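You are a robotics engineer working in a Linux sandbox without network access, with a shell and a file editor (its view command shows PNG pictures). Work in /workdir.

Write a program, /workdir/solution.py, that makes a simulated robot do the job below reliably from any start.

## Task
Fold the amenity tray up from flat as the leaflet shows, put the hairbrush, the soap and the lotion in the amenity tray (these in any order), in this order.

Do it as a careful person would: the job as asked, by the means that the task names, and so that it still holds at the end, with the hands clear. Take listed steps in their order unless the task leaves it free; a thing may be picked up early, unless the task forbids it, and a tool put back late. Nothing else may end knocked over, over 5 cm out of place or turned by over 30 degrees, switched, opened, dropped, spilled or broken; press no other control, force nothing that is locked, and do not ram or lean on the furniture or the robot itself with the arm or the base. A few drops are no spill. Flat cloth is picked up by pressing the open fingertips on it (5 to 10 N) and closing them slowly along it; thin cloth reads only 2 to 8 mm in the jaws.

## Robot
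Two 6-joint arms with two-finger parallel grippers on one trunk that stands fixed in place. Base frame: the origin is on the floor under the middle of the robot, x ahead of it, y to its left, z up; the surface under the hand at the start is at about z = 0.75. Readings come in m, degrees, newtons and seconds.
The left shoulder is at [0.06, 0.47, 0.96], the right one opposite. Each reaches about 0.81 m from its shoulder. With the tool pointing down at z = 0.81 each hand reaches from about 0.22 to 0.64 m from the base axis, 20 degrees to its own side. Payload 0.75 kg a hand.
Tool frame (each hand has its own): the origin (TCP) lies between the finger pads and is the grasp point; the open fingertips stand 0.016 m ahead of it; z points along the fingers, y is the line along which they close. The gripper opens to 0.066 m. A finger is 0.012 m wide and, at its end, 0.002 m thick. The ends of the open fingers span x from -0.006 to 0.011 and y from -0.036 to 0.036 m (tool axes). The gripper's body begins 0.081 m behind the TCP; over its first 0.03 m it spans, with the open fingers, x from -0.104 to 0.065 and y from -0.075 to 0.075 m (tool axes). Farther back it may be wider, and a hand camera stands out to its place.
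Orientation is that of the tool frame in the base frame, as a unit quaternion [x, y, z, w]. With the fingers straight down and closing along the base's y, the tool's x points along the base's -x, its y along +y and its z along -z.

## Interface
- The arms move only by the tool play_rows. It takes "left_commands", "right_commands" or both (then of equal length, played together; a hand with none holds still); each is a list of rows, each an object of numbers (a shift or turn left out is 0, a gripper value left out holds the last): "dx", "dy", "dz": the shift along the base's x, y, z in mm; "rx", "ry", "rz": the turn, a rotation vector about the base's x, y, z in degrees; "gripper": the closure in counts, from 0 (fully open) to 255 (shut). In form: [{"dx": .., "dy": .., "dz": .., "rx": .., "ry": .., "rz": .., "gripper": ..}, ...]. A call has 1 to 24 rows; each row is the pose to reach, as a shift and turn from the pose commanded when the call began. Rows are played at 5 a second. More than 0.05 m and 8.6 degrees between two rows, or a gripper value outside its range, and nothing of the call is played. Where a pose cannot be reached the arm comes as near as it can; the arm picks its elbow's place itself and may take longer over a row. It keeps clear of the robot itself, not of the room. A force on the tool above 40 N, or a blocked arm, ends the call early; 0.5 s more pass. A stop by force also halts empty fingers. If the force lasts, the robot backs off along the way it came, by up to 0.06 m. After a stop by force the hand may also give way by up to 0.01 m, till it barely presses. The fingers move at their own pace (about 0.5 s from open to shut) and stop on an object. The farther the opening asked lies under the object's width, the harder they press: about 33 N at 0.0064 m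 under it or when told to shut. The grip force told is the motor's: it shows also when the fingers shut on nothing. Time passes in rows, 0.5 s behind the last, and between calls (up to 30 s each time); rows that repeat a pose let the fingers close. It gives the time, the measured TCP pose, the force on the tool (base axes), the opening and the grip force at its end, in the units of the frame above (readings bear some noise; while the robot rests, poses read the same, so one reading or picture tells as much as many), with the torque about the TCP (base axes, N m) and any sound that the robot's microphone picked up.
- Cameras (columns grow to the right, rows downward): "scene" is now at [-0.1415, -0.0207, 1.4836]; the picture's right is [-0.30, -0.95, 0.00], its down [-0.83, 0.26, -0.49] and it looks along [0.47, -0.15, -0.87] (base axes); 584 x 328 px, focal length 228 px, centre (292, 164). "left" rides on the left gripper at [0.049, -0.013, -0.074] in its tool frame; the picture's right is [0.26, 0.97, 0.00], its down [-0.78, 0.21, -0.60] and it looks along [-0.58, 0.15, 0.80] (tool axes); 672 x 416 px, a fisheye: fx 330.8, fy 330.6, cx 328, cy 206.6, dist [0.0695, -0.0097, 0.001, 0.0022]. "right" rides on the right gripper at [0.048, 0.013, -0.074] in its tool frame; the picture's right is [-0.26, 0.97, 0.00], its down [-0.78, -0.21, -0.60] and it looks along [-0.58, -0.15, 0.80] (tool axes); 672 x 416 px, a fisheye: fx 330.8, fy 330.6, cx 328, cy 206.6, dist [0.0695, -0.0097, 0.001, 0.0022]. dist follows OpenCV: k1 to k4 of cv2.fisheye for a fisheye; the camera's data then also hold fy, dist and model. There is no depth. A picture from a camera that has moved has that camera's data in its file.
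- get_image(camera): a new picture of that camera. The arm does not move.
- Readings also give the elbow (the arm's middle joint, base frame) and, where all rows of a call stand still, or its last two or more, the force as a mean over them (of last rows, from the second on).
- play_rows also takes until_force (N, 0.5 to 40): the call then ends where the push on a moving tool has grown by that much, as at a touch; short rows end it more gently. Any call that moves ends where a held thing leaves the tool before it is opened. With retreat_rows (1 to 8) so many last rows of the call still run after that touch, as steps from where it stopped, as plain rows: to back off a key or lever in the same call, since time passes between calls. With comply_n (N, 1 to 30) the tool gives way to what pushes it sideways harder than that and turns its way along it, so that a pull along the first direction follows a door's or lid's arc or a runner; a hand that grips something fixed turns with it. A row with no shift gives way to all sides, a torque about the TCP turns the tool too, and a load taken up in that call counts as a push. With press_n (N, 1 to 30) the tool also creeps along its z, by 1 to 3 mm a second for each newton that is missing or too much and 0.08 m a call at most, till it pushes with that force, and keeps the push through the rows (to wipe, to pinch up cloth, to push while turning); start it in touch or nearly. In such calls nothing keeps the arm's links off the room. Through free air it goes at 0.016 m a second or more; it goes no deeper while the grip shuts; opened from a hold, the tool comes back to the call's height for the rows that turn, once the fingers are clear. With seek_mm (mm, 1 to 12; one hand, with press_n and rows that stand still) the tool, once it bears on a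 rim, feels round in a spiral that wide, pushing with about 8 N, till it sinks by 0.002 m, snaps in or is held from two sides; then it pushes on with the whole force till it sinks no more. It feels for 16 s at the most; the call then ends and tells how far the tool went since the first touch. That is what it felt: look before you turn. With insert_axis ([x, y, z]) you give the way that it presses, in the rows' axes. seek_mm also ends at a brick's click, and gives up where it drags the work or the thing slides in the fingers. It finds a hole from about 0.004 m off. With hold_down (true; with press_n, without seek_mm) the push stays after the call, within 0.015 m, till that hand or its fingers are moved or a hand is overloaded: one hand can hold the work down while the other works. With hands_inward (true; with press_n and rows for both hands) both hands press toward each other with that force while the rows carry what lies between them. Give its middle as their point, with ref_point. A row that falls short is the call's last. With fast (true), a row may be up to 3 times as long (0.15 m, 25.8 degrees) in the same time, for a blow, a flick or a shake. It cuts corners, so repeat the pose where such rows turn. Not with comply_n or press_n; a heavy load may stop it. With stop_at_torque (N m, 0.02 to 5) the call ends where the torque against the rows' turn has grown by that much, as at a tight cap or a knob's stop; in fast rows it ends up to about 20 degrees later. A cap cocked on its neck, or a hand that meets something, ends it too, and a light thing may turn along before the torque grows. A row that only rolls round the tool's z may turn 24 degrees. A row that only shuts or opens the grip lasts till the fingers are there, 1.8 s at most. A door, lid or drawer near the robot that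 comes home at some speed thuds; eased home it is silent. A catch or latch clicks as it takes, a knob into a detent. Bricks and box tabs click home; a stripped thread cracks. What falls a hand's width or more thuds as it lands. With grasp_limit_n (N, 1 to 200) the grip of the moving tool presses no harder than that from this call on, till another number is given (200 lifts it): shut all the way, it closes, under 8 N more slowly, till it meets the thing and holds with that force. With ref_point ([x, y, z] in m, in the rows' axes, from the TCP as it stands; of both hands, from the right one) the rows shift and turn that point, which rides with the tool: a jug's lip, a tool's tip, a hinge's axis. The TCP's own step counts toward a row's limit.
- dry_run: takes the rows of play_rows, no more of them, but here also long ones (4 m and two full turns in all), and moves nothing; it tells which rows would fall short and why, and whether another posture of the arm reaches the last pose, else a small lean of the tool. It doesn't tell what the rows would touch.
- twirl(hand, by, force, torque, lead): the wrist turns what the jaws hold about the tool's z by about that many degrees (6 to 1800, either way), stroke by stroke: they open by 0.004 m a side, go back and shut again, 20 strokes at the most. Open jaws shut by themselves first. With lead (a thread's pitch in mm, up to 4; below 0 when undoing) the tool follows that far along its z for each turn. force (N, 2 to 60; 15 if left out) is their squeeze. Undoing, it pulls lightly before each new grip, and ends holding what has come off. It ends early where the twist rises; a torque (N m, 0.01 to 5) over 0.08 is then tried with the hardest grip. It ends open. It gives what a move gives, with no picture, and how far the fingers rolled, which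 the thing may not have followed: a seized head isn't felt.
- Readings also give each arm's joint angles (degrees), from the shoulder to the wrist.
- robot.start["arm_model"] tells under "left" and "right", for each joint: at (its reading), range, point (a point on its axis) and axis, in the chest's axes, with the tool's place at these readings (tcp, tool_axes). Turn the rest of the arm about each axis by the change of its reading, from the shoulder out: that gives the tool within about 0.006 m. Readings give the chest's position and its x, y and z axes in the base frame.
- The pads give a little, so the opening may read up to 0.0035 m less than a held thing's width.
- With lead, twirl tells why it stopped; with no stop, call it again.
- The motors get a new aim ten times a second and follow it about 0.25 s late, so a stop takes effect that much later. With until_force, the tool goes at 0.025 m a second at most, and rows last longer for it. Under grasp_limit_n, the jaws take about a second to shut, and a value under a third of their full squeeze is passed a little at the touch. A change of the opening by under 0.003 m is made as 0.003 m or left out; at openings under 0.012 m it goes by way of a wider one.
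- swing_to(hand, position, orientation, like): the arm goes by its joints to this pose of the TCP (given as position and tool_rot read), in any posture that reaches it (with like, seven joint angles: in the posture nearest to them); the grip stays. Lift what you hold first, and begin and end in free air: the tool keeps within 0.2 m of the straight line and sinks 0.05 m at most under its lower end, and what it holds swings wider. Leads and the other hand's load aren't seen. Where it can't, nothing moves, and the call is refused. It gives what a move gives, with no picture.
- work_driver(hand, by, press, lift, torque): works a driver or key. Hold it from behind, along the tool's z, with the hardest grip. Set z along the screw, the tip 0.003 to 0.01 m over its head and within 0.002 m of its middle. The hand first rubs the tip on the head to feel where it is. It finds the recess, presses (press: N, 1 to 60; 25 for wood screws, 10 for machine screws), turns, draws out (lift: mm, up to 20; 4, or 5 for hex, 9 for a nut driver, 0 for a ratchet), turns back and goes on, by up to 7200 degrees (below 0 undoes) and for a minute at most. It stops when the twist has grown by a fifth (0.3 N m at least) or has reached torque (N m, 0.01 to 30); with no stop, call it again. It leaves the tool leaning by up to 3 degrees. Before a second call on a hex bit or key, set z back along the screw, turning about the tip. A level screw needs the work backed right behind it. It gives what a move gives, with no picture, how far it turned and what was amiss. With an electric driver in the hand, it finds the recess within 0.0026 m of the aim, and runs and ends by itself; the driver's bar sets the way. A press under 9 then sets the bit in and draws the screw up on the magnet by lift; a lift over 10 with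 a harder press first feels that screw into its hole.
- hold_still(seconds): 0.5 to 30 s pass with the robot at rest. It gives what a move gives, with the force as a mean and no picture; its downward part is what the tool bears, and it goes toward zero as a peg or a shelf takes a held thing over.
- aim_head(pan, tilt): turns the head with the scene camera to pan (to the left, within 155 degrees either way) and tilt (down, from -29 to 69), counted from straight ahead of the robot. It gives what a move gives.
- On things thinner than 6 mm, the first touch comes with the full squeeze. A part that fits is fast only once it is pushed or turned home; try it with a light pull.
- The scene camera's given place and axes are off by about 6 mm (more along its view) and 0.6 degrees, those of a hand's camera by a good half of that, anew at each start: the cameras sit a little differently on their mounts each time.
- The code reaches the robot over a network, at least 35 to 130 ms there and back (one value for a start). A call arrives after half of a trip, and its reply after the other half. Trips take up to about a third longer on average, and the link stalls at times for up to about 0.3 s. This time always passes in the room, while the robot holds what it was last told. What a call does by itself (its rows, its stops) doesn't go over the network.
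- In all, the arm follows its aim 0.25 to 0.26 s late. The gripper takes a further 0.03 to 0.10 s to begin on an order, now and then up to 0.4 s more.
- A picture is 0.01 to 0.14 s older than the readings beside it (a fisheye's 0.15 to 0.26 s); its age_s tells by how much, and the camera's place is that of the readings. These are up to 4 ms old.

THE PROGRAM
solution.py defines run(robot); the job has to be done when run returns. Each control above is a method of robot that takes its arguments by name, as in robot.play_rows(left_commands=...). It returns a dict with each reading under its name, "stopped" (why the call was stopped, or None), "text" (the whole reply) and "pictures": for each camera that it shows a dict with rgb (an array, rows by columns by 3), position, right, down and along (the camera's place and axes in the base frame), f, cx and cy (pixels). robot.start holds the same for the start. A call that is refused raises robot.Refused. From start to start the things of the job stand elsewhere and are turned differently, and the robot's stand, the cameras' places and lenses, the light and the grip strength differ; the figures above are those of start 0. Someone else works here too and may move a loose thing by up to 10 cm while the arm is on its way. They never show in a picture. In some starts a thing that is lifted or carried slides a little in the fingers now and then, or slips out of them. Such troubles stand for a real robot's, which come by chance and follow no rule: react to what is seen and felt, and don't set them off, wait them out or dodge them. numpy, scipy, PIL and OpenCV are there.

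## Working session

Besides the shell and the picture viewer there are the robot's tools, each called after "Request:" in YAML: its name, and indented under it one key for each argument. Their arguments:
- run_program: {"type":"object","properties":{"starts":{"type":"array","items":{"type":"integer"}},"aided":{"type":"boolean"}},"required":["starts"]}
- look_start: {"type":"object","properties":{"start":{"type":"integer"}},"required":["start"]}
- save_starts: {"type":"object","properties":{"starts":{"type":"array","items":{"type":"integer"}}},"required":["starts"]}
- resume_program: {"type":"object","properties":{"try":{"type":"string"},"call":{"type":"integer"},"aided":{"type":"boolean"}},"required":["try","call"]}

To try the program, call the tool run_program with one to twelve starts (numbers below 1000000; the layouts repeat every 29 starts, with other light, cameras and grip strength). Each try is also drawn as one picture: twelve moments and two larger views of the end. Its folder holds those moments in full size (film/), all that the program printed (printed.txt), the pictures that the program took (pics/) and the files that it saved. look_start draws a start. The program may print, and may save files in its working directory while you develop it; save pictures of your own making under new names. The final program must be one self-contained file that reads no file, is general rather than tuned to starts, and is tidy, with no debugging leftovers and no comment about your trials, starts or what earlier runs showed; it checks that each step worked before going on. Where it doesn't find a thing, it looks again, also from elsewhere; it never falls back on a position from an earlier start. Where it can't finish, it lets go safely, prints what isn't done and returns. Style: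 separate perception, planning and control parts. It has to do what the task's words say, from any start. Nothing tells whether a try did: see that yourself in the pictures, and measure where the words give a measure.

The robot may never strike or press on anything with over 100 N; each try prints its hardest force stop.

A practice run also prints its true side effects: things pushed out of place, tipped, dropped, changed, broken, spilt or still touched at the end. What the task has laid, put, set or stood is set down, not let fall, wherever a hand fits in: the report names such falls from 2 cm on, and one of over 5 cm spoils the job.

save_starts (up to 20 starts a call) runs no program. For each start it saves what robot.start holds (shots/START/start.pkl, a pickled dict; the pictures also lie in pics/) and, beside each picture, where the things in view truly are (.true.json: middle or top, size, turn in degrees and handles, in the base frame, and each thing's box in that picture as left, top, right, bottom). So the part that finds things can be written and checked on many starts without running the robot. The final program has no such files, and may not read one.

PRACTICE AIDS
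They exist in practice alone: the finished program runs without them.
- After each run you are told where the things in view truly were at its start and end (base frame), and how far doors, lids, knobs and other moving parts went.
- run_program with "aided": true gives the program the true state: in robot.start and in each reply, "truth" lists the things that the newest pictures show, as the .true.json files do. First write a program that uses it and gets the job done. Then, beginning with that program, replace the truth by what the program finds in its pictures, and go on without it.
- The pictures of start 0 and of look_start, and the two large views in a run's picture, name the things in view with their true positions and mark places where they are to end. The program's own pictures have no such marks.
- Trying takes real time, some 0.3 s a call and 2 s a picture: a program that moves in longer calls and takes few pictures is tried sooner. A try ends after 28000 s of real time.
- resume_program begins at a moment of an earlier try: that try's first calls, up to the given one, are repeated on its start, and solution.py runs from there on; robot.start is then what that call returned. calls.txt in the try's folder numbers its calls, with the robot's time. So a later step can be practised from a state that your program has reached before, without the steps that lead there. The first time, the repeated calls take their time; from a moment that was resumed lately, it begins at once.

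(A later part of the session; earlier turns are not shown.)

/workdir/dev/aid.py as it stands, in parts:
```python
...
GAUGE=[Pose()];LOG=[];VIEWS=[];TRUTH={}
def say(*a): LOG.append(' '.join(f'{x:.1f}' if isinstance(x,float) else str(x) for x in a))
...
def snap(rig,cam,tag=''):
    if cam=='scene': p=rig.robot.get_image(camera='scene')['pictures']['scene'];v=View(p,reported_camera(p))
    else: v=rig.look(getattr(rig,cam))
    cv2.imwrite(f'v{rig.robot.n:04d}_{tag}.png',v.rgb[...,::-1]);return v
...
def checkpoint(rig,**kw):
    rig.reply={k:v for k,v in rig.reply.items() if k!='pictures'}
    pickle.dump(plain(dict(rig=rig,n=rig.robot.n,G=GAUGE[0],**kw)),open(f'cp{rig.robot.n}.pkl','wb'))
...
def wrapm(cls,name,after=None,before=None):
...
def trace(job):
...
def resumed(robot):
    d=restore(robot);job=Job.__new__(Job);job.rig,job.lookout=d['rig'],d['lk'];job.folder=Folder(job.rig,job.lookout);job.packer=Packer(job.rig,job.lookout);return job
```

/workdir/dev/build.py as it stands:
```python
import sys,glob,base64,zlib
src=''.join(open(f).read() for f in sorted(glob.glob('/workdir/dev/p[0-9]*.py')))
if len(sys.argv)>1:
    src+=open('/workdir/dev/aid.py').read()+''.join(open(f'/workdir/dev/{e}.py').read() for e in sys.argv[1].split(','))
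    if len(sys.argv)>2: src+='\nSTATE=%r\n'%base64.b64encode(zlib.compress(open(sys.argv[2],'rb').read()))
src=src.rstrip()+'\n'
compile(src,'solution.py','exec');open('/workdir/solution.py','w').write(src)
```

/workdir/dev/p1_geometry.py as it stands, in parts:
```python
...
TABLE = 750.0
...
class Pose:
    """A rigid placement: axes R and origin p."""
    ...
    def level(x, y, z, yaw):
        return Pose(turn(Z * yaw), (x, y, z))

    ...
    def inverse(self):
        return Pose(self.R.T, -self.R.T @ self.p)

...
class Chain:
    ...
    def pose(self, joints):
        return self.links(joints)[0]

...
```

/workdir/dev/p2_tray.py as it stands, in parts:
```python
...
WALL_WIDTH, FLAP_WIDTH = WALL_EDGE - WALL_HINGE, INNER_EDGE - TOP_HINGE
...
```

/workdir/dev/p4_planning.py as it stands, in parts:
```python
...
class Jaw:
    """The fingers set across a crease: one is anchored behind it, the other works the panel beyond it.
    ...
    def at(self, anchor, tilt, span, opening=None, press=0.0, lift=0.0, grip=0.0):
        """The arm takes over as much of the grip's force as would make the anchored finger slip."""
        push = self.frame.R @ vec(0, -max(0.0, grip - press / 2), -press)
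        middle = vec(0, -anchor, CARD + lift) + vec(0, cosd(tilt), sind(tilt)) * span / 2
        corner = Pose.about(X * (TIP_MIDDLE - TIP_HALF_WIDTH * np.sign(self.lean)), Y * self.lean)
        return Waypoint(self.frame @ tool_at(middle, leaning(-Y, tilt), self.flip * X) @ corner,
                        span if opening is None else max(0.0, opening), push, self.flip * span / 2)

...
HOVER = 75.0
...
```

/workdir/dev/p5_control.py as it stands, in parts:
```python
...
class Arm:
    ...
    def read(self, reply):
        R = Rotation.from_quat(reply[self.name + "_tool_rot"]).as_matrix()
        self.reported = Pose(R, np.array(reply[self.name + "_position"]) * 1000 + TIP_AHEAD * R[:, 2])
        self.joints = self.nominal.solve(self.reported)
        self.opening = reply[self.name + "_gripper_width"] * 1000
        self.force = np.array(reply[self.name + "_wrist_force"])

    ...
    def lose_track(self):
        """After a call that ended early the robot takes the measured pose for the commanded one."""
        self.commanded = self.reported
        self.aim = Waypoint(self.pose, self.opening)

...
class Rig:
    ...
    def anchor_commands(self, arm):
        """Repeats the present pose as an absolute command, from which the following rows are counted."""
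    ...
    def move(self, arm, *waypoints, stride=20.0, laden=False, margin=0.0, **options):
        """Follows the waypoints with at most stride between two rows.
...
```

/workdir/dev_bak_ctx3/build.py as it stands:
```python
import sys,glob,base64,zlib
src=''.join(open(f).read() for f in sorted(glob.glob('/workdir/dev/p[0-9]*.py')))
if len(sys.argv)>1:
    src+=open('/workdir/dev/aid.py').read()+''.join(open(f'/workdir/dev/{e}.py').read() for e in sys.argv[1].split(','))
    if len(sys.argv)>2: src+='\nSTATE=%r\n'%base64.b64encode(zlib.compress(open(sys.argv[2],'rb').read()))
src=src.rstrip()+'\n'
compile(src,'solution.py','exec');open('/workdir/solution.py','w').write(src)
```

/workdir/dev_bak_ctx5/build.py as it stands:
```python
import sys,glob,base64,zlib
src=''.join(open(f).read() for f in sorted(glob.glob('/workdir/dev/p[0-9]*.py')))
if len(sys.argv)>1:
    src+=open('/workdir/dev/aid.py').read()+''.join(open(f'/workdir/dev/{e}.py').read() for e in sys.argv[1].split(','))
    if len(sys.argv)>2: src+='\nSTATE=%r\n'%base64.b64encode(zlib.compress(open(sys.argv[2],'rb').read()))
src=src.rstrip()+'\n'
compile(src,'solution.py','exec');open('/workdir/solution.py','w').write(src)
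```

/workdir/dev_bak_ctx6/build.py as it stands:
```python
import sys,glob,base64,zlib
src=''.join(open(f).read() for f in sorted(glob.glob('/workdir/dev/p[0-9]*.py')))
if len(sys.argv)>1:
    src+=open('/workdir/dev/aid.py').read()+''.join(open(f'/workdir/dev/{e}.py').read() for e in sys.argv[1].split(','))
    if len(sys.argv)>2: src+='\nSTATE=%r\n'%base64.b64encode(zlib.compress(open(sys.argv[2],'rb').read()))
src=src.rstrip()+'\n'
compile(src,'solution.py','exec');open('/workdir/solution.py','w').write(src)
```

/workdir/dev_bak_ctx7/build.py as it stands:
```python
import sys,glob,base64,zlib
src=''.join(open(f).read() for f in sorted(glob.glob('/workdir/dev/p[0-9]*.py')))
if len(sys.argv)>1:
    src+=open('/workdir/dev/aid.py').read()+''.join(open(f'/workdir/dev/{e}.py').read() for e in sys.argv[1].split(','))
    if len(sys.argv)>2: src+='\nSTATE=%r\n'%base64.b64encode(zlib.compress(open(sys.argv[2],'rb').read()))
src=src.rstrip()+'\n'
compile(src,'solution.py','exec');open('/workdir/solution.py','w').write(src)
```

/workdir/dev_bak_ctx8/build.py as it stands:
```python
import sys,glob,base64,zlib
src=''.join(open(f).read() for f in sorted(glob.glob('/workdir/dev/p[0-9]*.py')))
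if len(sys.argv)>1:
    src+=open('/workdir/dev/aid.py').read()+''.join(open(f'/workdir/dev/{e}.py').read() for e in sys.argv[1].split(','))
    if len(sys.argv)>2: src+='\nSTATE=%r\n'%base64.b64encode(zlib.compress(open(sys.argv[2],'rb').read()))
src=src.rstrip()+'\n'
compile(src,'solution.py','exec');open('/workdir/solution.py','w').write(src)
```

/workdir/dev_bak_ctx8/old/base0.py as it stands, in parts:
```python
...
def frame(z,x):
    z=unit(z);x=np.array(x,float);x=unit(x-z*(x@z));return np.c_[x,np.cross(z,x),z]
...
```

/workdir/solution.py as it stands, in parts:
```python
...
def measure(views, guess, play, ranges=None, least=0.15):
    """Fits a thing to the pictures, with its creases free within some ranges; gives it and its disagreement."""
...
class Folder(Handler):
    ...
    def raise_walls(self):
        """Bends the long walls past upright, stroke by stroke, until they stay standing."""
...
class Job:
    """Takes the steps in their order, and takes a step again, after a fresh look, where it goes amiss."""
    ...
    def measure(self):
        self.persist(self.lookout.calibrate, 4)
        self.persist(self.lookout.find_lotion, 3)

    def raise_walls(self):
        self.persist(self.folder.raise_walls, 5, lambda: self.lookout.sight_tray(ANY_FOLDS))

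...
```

View /workdir/tmp/m.png

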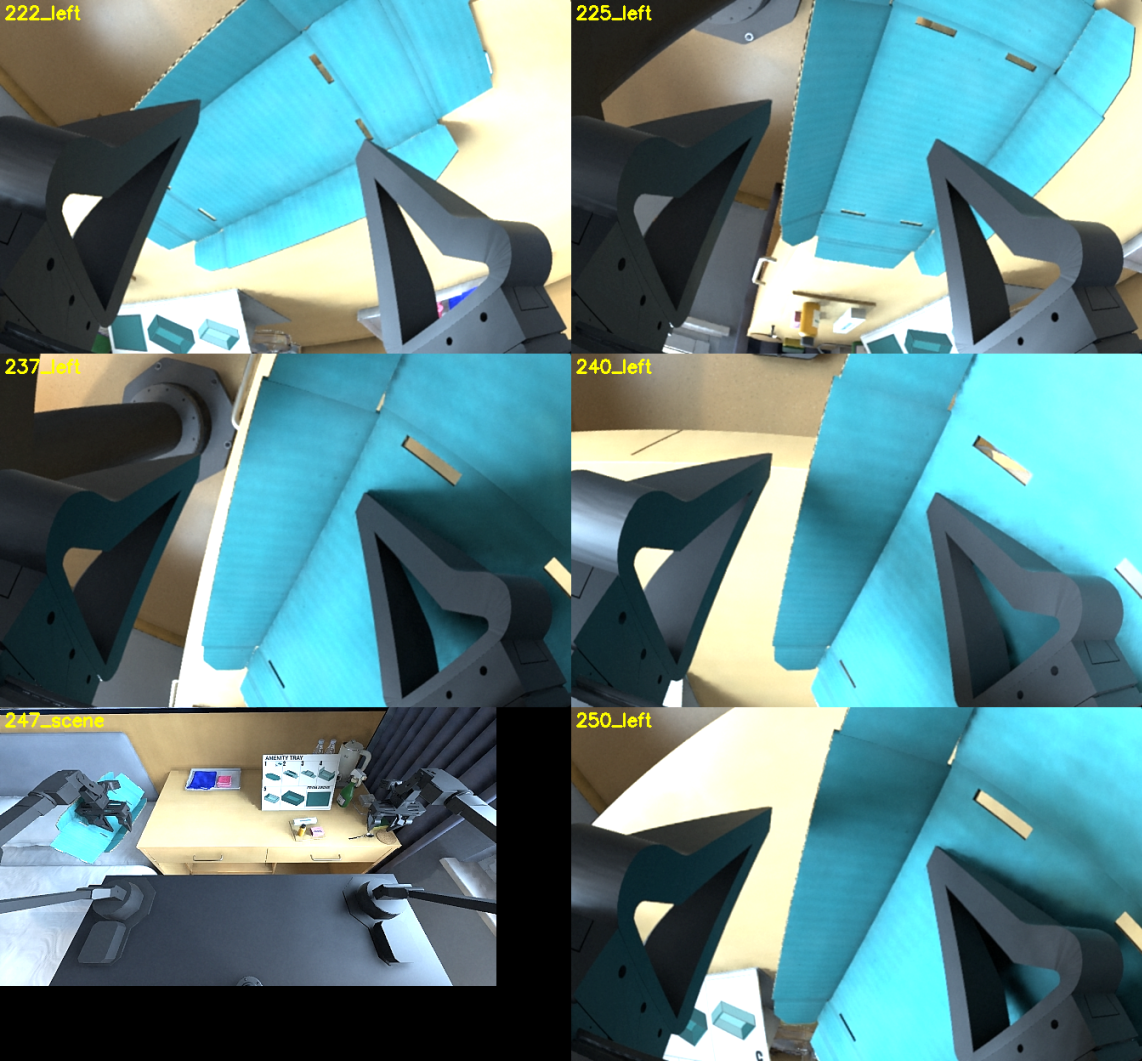

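```bash
cd /workdir; cp solution.py solution_v087.py; sed -n '183,200p' runs/087_start210/calls.txt | tr '\n' ';'; cat > dev/e6.py <<'E'
def experiment(robot):
    job=Job(robot);trace(job);lk=job.lookout;rig=job.rig
    def limit(*a,**k):
        if robot.n>260: raise RuntimeError('enough')
    wrapm(Folder,'stroke',None,limit)
    wrapm(Lookout,'views_of',None,limit)
    job.measure();checkpoint(rig,lk=lk);job.raise_walls();say('WALLS')
E
python3 dev/build.py e6
```

```text
183 371.4 s hold_still;184 371.5 s get_image;185 374.1 s play_rows;186 375.2 s hold_still;187 375.3 s get_image;188 381.2 s play_rows;189 382.2 s hold_still;190 382.3 s get_image;191 384.2 s play_rows;192 387.2 s play_rows;193 388.2 s play_rows;194 394.2 s play_rows;195 414.8 s hold_still;196 415.6 s play_rows;197 419.0 s play_rows;198 420.4 s play_rows;199 422.6 s play_rows;200 423.6 s hold_still;
```

Request:
run_program:
  starts: [210]
  aided: true

```text
start 210: the program ran to its end; ended at 596 s after 263 calls; force stops 0; side effects: none; picture: runs/088_start210/film.png
truly, at the start (base frame, m): amenity tray middle [0.505, 0.067, 0.751], turned 96.0 degrees; hairbrush middle [0.541, -0.322, 0.768], turned 97.0 degrees; amenity tray inside top [0.501, 0.066, 0.753], turned 96.0 degrees; soap middle [0.463, -0.371, 0.769], turned 97.0 degrees; lotion middle [0.452, -0.282, 0.795], turned 97.0 degrees; amenity tray back wall middle [0.423, 0.058, 0.751], turned to -0.0 degrees (shut 90.0, open 0.0); amenity tray right back ear middle [0.412, 0.179, 0.751], turned to -0.0 degrees (shut 90.0, open 0.0); amenity tray right outer wall middle [0.493, 0.189, 0.751], turned to 0.0 degrees (shut 90.0, open 0.0); amenity tray left back ear middle [0.436, -0.061, 0.751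], turned to 0.0 degrees (shut 90.0, open 0.0); amenity tray right wall top middle [0.49, 0.216, 0.751], turned to -0.0 degrees (shut 90.0, open 0.0); amenity tray right inner wall middle [0.488, 0.243, 0.751], turned to -0.0 degrees (shut 90.0, open 0.0); toiletries board middle [0.493, -0.327, 0.754], turned 97.0 degrees; amenity tray left outer wall middle [0.518, -0.055, 0.751], turned to 0.0 degrees (shut 90.0, open 0.0); amenity tray front wall middle [0.588, 0.075, 0.751], turned to -0.0 degrees (shut 90.0, open 0.0); amenity tray left wall top middle [0.52, -0.082, 0.751], turned to -0.0 degrees (shut 90.0, open 0.0); amenity tray right front ear middle [0.575, 0.195, 0.751], turned to 0.0 degrees (shut 90.0, open 0.0)
truly, at the end (base frame, m): amenity tray middle [0.447, 0.096, 0.751], turned 99.0 degrees; hairbrush middle [0.541, -0.322, 0.768], turned 97.0 degrees; amenity tray inside top [0.443, 0.096, 0.753], turned 99.0 degrees; soap middle [0.463, -0.371, 0.769], turned 97.0 degrees; lotion middle [0.452, -0.282, 0.795], turned 97.0 degrees; amenity tray front wall middle [0.504, 0.105, 0.776], turned to 93.2 degrees (shut 90.0, open 0.0); amenity tray right front ear middle [0.501, 0.222, 0.775], turned to -34.6 degrees (shut 90.0, open 0.0); amenity tray right outer wall middle [0.429, 0.217, 0.752], turned to 0.2 degrees (shut 90.0, open 0.0); amenity tray right wall top middle [0.425, 0.245, 0.752], turned to -0.1 degrees (shut 90.0, open 0.0); amenity tray back wall middle [0.389, 0.088, 0.776], turned to 90.9 degrees (shut 90.0, open 0.0); amenity tray right back ear middle [0.36, 0.202, 0.774], turned to -27.4 degrees (shut 90.0, open 0.0); amenity tray right inner wall middle [0.421, 0.271, 0.752], turned to -0.0 degrees (shut 90.0, open 0.0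); amenity tray left front ear middle [0.536, -0.007, 0.775], turned to -34.6 degrees (shut 90.0, open 0.0); amenity tray left outer wall middle [0.466, -0.025, 0.752], turned to 0.1 degrees (shut 90.0, open 0.0); amenity tray left back ear middle [0.395, -0.031, 0.774], turned to -27.4 degrees (shut 90.0, open 0.0); amenity tray left wall top middle [0.47, -0.052, 0.752], turned to -0.0 degrees (shut 90.0, open 0.0)
truly, parts that move: amenity tray back wall turns from 90 (shut) to 0 (open) degrees: -0 at the start, -0 to 152.6 on the way, 90.9 at the end; amenity tray right back ear turns from 90 (shut) to 0 (open) degrees: -0 at the start, -52.2 to -0 on the way, -27.4 at the end; amenity tray right outer wall turns from 90 (shut) to 0 (open) degrees: 0 at the start, 0 to 0.5 on the way, 0.2 at the end; amenity tray left back ear turns from 90 (shut) to 0 (open) degrees: 0 at the start, -52.2 to 0 on the way, -27.4 at the end; amenity tray right wall top turns from 90 (shut) to 0 (open) degrees: -0 at the start, -0.1 to -0 on the way, -0.1 at the end; amenity tray right inner wall turns from 90 (shut) to 0 (open) degrees: -0 at the start, -0 to -0 on the way, -0 at the end; amenity tray left outer wall turns from 90 (shut) to 0 (open) degrees: 0 at the start, 0 to 0.3 on the way, 0.1 at the end; amenity tray front wall turns from 90 (shut) to 0 (open) degrees: -0 at the start, -0 to 153.7 on the way, 93.2 at the end
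```

```bash
cd /workdir; ls runs/088_start210/*.pkl | tr '\n' ' '; grep "stroke at" runs/088_start210/log.txt | tr '\n' ';'; cat > dev/e7.py <<'E'
def experiment(robot):
    job=resumed(robot);robot.n=199;lk=job.lookout;rig=job.rig;f=job.folder;arm=rig.left
    rig.reply=robot.start
    for a in rig.arms: a.read(robot.start);a.lose_track();a.accepted=a.commanded,a.aim;a.adrift=True
    rig.anchor_commands(arm)
    A=8.;loc=Jaw(Pose(),1,WALL_WIDTH).at(A,0,66,lift=HOVER).pose;F=arm.pose@loc.inverse();say('frame',F.p,F.R[2]*100)
    jaw=Jaw(Pose.level(*F.p[:2],TABLE,F.yaw),1,WALL_WIDTH)
    def see(tag):
        snap(rig,'left',tag);t=TRUTH.get('amenity tray')
        say(tag,'tip',jaw.frame.inverse()(arm.pose((3.2,arm.opening/2,0))),'F',arm.force,t and (jaw.frame.inverse()(GAUGE[0](np.array(t['centre'])*1000)),t.get('tilt')))
    def go(tilt,lean=0,**k): rig.move(arm,replace(jaw,lean=lean).at(A,tilt,66,**k),stride=7)
    see('start')
    PLAN
E
sed -i 's/    PLAN/    go(40,lift=40);see("t40");go(40,press=4);see("down")\n    for l in (20,-20): go(40,l,press=6);see(f"lean{l}")\n    go(40,press=4);go(20,press=4);see("t20");go(0,press=2);see("t0");go(0,lift=HOVER);see("up")/' dev/e7.py; python3 dev/build.py e7 $(ls -v runs/088_start210/cp*.pkl | head -1)
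```

```text
runs/088_start210/cp105.pkl runs/088_start210/cp125.pkl runs/088_start210/cp145.pkl runs/088_start210/cp167.pkl runs/088_start210/cp187.pkl runs/088_start210/cp208.pkl runs/088_start210/cp230.pkl runs/088_start210/cp252.pkl runs/088_start210/cp72.pkl runs/088_start210/cp85.pkl runs/088_start210/views.pkl #96 stroke at [-60.  59.] 0 from 0.0 to 0.0;#116 stroke at [-60. -59.] -10 from 2.5 to 39.7;#136 stroke at [-60.  59.] 0 from 9.1 to 72.3;#157 stroke at [-30. -59.] 10 from 15.0 to 78.4;#178 stroke at [-60.  59.] 0 from 28.1 to 67.8;#199 stroke at [-60.  59.] 0 from 33.4 to 129.8;#220 stroke at [-60. -59.] 0 from 36.7 to 118.3;#242 stroke at [-30. -59.] 10 from 70.9 to 150.0;#263 stroke at [-60.  59.] 0 from 76.4 to 150.0;
```

Request:
resume_program:
  try: "087_start210"
  call: 199
  aided: true

```text
start 210: the program ran to its end; ended at 431 s after 9 calls; force stops 0; side effects: amenity is still touched; picture: runs/089_start210/film.png
truly, at the start (base frame, m): amenity tray middle [0.505, 0.067, 0.751], turned 96.0 degrees; hairbrush middle [0.541, -0.322, 0.768], turned 97.0 degrees; amenity tray inside top [0.501, 0.066, 0.753], turned 96.0 degrees; soap middle [0.463, -0.371, 0.769], turned 97.0 degrees; lotion middle [0.452, -0.282, 0.795], turned 97.0 degrees; amenity tray back wall middle [0.423, 0.058, 0.751], turned to -0.0 degrees (shut 90.0, open 0.0); amenity tray right back ear middle [0.412, 0.179, 0.751], turned to -0.0 degrees (shut 90.0, open 0.0); amenity tray right outer wall middle [0.493, 0.189, 0.751], turned to 0.0 degrees (shut 90.0, open 0.0); amenity tray left back ear middle [0.436, -0.061, 0.751], turned to 0.0 degrees (shut 90.0, open 0.0); amenity tray right wall top middle [0.49, 0.216, 0.751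], turned to -0.0 degrees (shut 90.0, open 0.0); amenity tray right inner wall middle [0.488, 0.243, 0.751], turned to -0.0 degrees (shut 90.0, open 0.0); toiletries board middle [0.493, -0.327, 0.754], turned 97.0 degrees; amenity tray left outer wall middle [0.518, -0.055, 0.751], turned to 0.0 degrees (shut 90.0, open 0.0); amenity tray front wall middle [0.588, 0.075, 0.751], turned to -0.0 degrees (shut 90.0, open 0.0); amenity tray left wall top middle [0.52, -0.082, 0.751], turned to -0.0 degrees (shut 90.0, open 0.0); amenity tray right front ear middle [0.575, 0.195, 0.751], turned to 0.0 degrees (shut 90.0, open 0.0)
truly, at the end (base frame, m): amenity tray middle [0.493, 0.124, 0.751], turned 89.0 degrees; hairbrush middle [0.541, -0.322, 0.768], turned 97.0 degrees; amenity tray inside top [0.489, 0.124, 0.753], turned 89.0 degrees; soap middle [0.463, -0.371, 0.769], turned 97.0 degrees; lotion middle [0.452, -0.282, 0.795], turned 97.0 degrees; amenity tray back wall middle [0.426, 0.125, 0.774], turned to 70.5 degrees (shut 90.0, open 0.0); amenity tray right back ear middle [0.429, 0.246, 0.773], turned to 0.0 degrees (shut 90.0, open 0.0); amenity tray right outer wall middle [0.496, 0.246, 0.752], turned to 1.1 degrees (shut 90.0, open 0.0); amenity tray right wall top middle [0.496, 0.274, 0.752], turned to -0.0 degrees (shut 90.0, open 0.0); amenity tray right inner wall middle [0.497, 0.301, 0.753], turned to -0.0 degrees (shut 90.0, open 0.0); amenity tray front wall middle [0.565, 0.122, 0.772], turned to 56.8 degrees (shut 90.0, open 0.0); amenity tray right front ear middle [0.567, 0.243, 0.771], turned to -0.0 degrees (shut 90.0, open 0.0); amenity tray left back ear middle [0.424, 0.005, 0.773], turned to 0.0 degrees (shut 90.0, open 0.0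); amenity tray left outer wall middle [0.491, 0.001, 0.752], turned to 0.9 degrees (shut 90.0, open 0.0); left desk drawer middle [0.566, 0.235, 0.628], slid to 0.0 (shut 0.0, open 0.36); amenity tray left wall top middle [0.49, -0.026, 0.752], turned to -0.0 degrees (shut 90.0, open 0.0)
truly, parts that move: amenity tray back wall turns from 90 (shut) to 0 (open) degrees: -0 at the start, -0 to 120.5 on the way, 70.5 at the end; amenity tray right back ear turns from 90 (shut) to 0 (open) degrees: -0 at the start, -0 to 0.1 on the way, 0 at the end; amenity tray right outer wall turns from 90 (shut) to 0 (open) degrees: 0 at the start, 0 to 1.1 on the way, 1.1 at the end; amenity tray left back ear turns from 90 (shut) to 0 (open) degrees: 0 at the start, 0 to 0 on the way, 0 at the end; amenity tray right wall top turns from 90 (shut) to 0 (open) degrees: -0 at the start, -0 to -0 on the way, -0 at the end; amenity tray right inner wall turns from 90 (shut) to 0 (open) degrees: -0 at the start, -0 to -0 on the way, -0 at the end; amenity tray left outer wall turns from 90 (shut) to 0 (open) degrees: 0 at the start, -0.1 to 0.9 on the way, 0.9 at the end; amenity tray front wall turns from 90 (shut) to 0 (open) degrees: -0 at the start, -0 to 119.1 on the way, 56.8 at the end
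```

```bash
cd /workdir; cat $(ls -d runs/*_start210 | tail -1)/log.txt | cut -c1-200
```

```text
frame [436.4 185.3 791.1] [16.8 15.2 97.4]
start tip [-12.8 -20.  116.1] F [-0.8  1.  -1.3] (array([-80.3, -49.7, 135. ]), 51)
t40 tip [-0.1 -8.7 42.5] F [-3.7  1.4  1.1] (array([-63.3, -50.7,  54. ]), 19)
down tip [ 1.1 -9.   4.4] F [-4.9  3.3  7.1] (array([-62.4, -51.7,   1. ]), 0)
Traceback (most recent call last):
  File "solution.py", line 2454, in run
    try: experiment(spy)
         ~~~~~~~~~~^^^^^
  File "solution.py", line 2555, in experiment
    for l in (20,-20): go(40,l,press=6);see(f"lean{l}")
                       ~~^^^^^^^^^^^^^^
  File "solution.py", line 2552, in go
    def go(tilt,lean=0,**k): rig.move(arm,replace(jaw,lean=lean).at(A,tilt,66,**k),stride=7)
                             ~~~~~~~~^^^^^^^^^^^^^^^^^^^^^^^^^^^^^^^^^^^^^^^^^^^^^^^^^^^^^^^
  File "solution.py", line 1764, in move
    raise Setback(f"the {arm.name} arm cannot follow the path")
<run_path>.Setback: the left arm cannot follow the path

calls 208 real 14.3
```

```bash
cd /workdir; python3 - <<'E'
s=open('dev/e7.py').read();s=s[:s.index("    go(40,lift=40)")]
s=s.replace("loc=Jaw(Pose(),1,WALL_WIDTH).at(A,0,66,lift=HOVER).pose;F=arm.pose@loc.inverse();say('frame',F.p,F.R[2]*100)","loc=Jaw(Pose(),1,WALL_WIDTH).at(A,0,66,lift=HOVER).pose;F=arm.pose@loc.inverse()")
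s+='''    def untilt(press,end=0,lean=0):
        go(42,lift=30);go(42,press=press)
        for t in (28,14,0,end):
            go(t,lean*min(1,(42-t)/28),press=press);see(f'p{press} l{lean} t{t}')
        go(0,lift=40);see('up');return TRUTH['amenity tray']['centre'][2]<0.756
    for args in ((14,-12,0),(8,0,-16),(8,0,16)):
        try:
            if untilt(*args): return
        except Setback as e: say(e)
'''
open('dev/e7.py','w').write(s)
E
python3 dev/build.py e7 runs/088_start210/cp72.pkl
```

```text
(no output)
```

Request:
resume_program:
  try: "087_start210"
  call: 199
  aided: true

```text
start 210: the program ran to its end; ended at 443 s after 20 calls; force stops 0; side effects: none; picture: runs/090_start210/film.png
truly, at the start (base frame, m): amenity tray middle [0.505, 0.067, 0.751], turned 96.0 degrees; hairbrush middle [0.541, -0.322, 0.768], turned 97.0 degrees; amenity tray inside top [0.501, 0.066, 0.753], turned 96.0 degrees; soap middle [0.463, -0.371, 0.769], turned 97.0 degrees; lotion middle [0.452, -0.282, 0.795], turned 97.0 degrees; amenity tray back wall middle [0.423, 0.058, 0.751], turned to -0.0 degrees (shut 90.0, open 0.0); amenity tray right back ear middle [0.412, 0.179, 0.751], turned to -0.0 degrees (shut 90.0, open 0.0); amenity tray right outer wall middle [0.493, 0.189, 0.751], turned to 0.0 degrees (shut 90.0, open 0.0); amenity tray left back ear middle [0.436, -0.061, 0.751], turned to 0.0 degrees (shut 90.0, open 0.0); amenity tray right wall top middle [0.49, 0.216, 0.751], turned to -0.0 degrees (shut 90.0, open 0.0); amenity tray right inner wall middle [0.488, 0.243, 0.751], turned to -0.0 degrees (shut 90.0, open 0.0); toiletries board middle [0.493, -0.327, 0.754], turned 97.0 degrees; amenity tray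 left outer wall middle [0.518, -0.055, 0.751], turned to 0.0 degrees (shut 90.0, open 0.0); amenity tray front wall middle [0.588, 0.075, 0.751], turned to -0.0 degrees (shut 90.0, open 0.0); amenity tray left wall top middle [0.52, -0.082, 0.751], turned to -0.0 degrees (shut 90.0, open 0.0); amenity tray right front ear middle [0.575, 0.195, 0.751], turned to 0.0 degrees (shut 90.0, open 0.0)
truly, at the end (base frame, m): amenity tray middle [0.496, 0.122, 0.751], turned 89.0 degrees; hairbrush middle [0.541, -0.322, 0.768], turned 97.0 degrees; amenity tray inside top [0.492, 0.122, 0.753], turned 89.0 degrees; soap middle [0.463, -0.371, 0.769], turned 97.0 degrees; lotion middle [0.452, -0.282, 0.795], turned 97.0 degrees; amenity tray back wall middle [0.429, 0.124, 0.774], turned to 70.4 degrees (shut 90.0, open 0.0); amenity tray right back ear middle [0.432, 0.244, 0.773], turned to 0.0 degrees (shut 90.0, open 0.0); amenity tray right outer wall middle [0.498, 0.245, 0.752], turned to 1.0 degrees (shut 90.0, open 0.0); amenity tray right wall top middle [0.499, 0.272, 0.752], turned to -0.0 degrees (shut 90.0, open 0.0); amenity tray right inner wall middle [0.5, 0.299, 0.753], turned to -0.0 degrees (shut 90.0, open 0.0); amenity tray front wall middle [0.568, 0.12, 0.772], turned to 56.8 degrees (shut 90.0, open 0.0); amenity tray right front ear middle [0.57, 0.241, 0.771], turned to -0.0 degrees (shut 90.0, open 0.0); amenity tray left back ear middle [0.426, 0.003, 0.773], turned to 0.0 degrees (shut 90.0, open 0.0); amenity tray left outer wall middle [0.493, 0.0, 0.752], turned to 0.7 degrees (shut 90.0, open 0.0); amenity tray left wall top middle [0.492, -0.028, 0.752], turned to -0.0 degrees (shut 90.0, open 0.0); amenity tray left front ear middle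 [0.564, 0.0, 0.771], turned to 0.0 degrees (shut 90.0, open 0.0)
truly, parts that move: amenity tray back wall turns from 90 (shut) to 0 (open) degrees: -0 at the start, -0 to 70.5 on the way, 70.4 at the end; amenity tray right back ear turns from 90 (shut) to 0 (open) degrees: -0 at the start, -0 to -0 on the way, 0 at the end; amenity tray right outer wall turns from 90 (shut) to 0 (open) degrees: 0 at the start, 0 to 1 on the way, 1 at the end; amenity tray left back ear turns from 90 (shut) to 0 (open) degrees: 0 at the start, 0 to 0 on the way, 0 at the end; amenity tray right wall top turns from 90 (shut) to 0 (open) degrees: -0 at the start, -0 to -0 on the way, -0 at the end; amenity tray right inner wall turns from 90 (shut) to 0 (open) degrees: -0 at the start, -0 to -0 on the way, -0 at the end; amenity tray left outer wall turns from 90 (shut) to 0 (open) degrees: 0 at the start, -0.1 to 0.7 on the way, 0.7 at the end; amenity tray front wall turns from 90 (shut) to 0 (open) degrees: -0 at the start, -0 to 56.8 on the way, 56.8 at the end
```

```bash
cd /workdir; cat $(ls -d runs/*_start210 | tail -1)/log.txt | cut -c1-200
```

```text
start tip [-12.8 -19.8 116.6] F [-0.1 -0.3 -2. ] (array([-80.7, -50. , 136. ]), 51)
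p14 l0 t28 tip [ -0.2 -10.6   3.9] F [ 6.1 -2.7 11. ] (array([-63.9, -54. ,   1. ]), 0)
p14 l0 t14 tip [ -0.3 -10.3   3.7] F [ 4.5 -3.3 12.5] (array([-63.9, -54. ,   1. ]), 0)
p14 l0 t0 tip [ -0.4 -10.3   3.3] F [ 6.2 -3.7 10.1] (array([-63.9, -54. ,   1. ]), 0)
p14 l0 t-12 tip [ 0.1 -8.4 14. ] F [-2.8  3.  32.3] (array([-63.9, -54. ,   1. ]), 0)
up tip [ 0.  -7.3 43.7] F [-1.6  0.4 -1.6] (array([-63.9, -54. ,   1. ]), 0)
calls 219 real 28.6
```

```bash
cd /workdir; python3 dev/build.py; cmp solution.py solution_v087.py && echo same; wc -l dev/p*.py solution.py; cat tmp/ed.py; cat dev/e7.py; cat dev/e6.py
```

```text
same
   286 dev/p1_geometry.py
   185 dev/p2_tray.py
   534 dev/p3_perception.py
   625 dev/p4_planning.py
   184 dev/p5_control.py
   147 dev/p6_lookout.py
   267 dev/p7_folding.py
    77 dev/p8_packing.py
    74 dev/p9_run.py
   228 dev/prim.py
  2379 solution.py
  4986 total
D='/workdir/dev/'
P1,P2,P3,P4,P5,P6,P7,P8,P9,AID=[D+n+'.py' for n in('p1_geometry','p2_tray','p3_perception','p4_planning','p5_control','p6_lookout','p7_folding','p8_packing','p9_run','aid')]
def sub(f,a,b):
    s=open(f).read();assert s.count(a)==1,(f,a,s.count(a));open(f,'w').write(s.replace(a,b))
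def between(f,a,b,new):
    s=open(f).read();i=s.index(a);j=s.index(b,i) if b else len(s);open(f,'w').write(s[:i]+new+s[j:])
def append(f,new): open(f,'a').write(new)
def experiment(robot):
    job=resumed(robot);robot.n=199;lk=job.lookout;rig=job.rig;f=job.folder;arm=rig.left
    rig.reply=robot.start
    for a in rig.arms: a.read(robot.start);a.lose_track();a.accepted=a.commanded,a.aim;a.adrift=True
    rig.anchor_commands(arm)
    A=8.;loc=Jaw(Pose(),1,WALL_WIDTH).at(A,0,66,lift=HOVER).pose;F=arm.pose@loc.inverse()
    jaw=Jaw(Pose.level(*F.p[:2],TABLE,F.yaw),1,WALL_WIDTH)
    def see(tag):
        snap(rig,'left',tag);t=TRUTH.get('amenity tray')
        say(tag,'tip',jaw.frame.inverse()(arm.pose((3.2,arm.opening/2,0))),'F',arm.force,t and (jaw.frame.inverse()(GAUGE[0](np.array(t['centre'])*1000)),t.get('tilt')))
    def go(tilt,lean=0,**k): rig.move(arm,replace(jaw,lean=lean).at(A,tilt,66,**k),stride=7)
    see('start')
    def untilt(press,end=0,lean=0):
        go(42,lift=30);go(42,press=press)
        for t in (28,14,0,end):
            go(t,lean*min(1,(42-t)/28),press=press);see(f'p{press} l{lean} t{t}')
        go(0,lift=40);see('up');return TRUTH['amenity tray']['centre'][2]<0.756
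    for args in ((14,-12,0),(8,0,-16),(8,0,16)):
        try:
            if untilt(*args): return
        except Setback as e: say(e)
def experiment(robot):
    job=Job(robot);trace(job);lk=job.lookout;rig=job.rig
    def limit(*a,**k):
        if robot.n>260: raise RuntimeError('enough')
    wrapm(Folder,'stroke',None,limit)
    wrapm(Lookout,'views_of',None,limit)
    job.measure();checkpoint(rig,lk=lk);job.raise_walls();say('WALLS')
```

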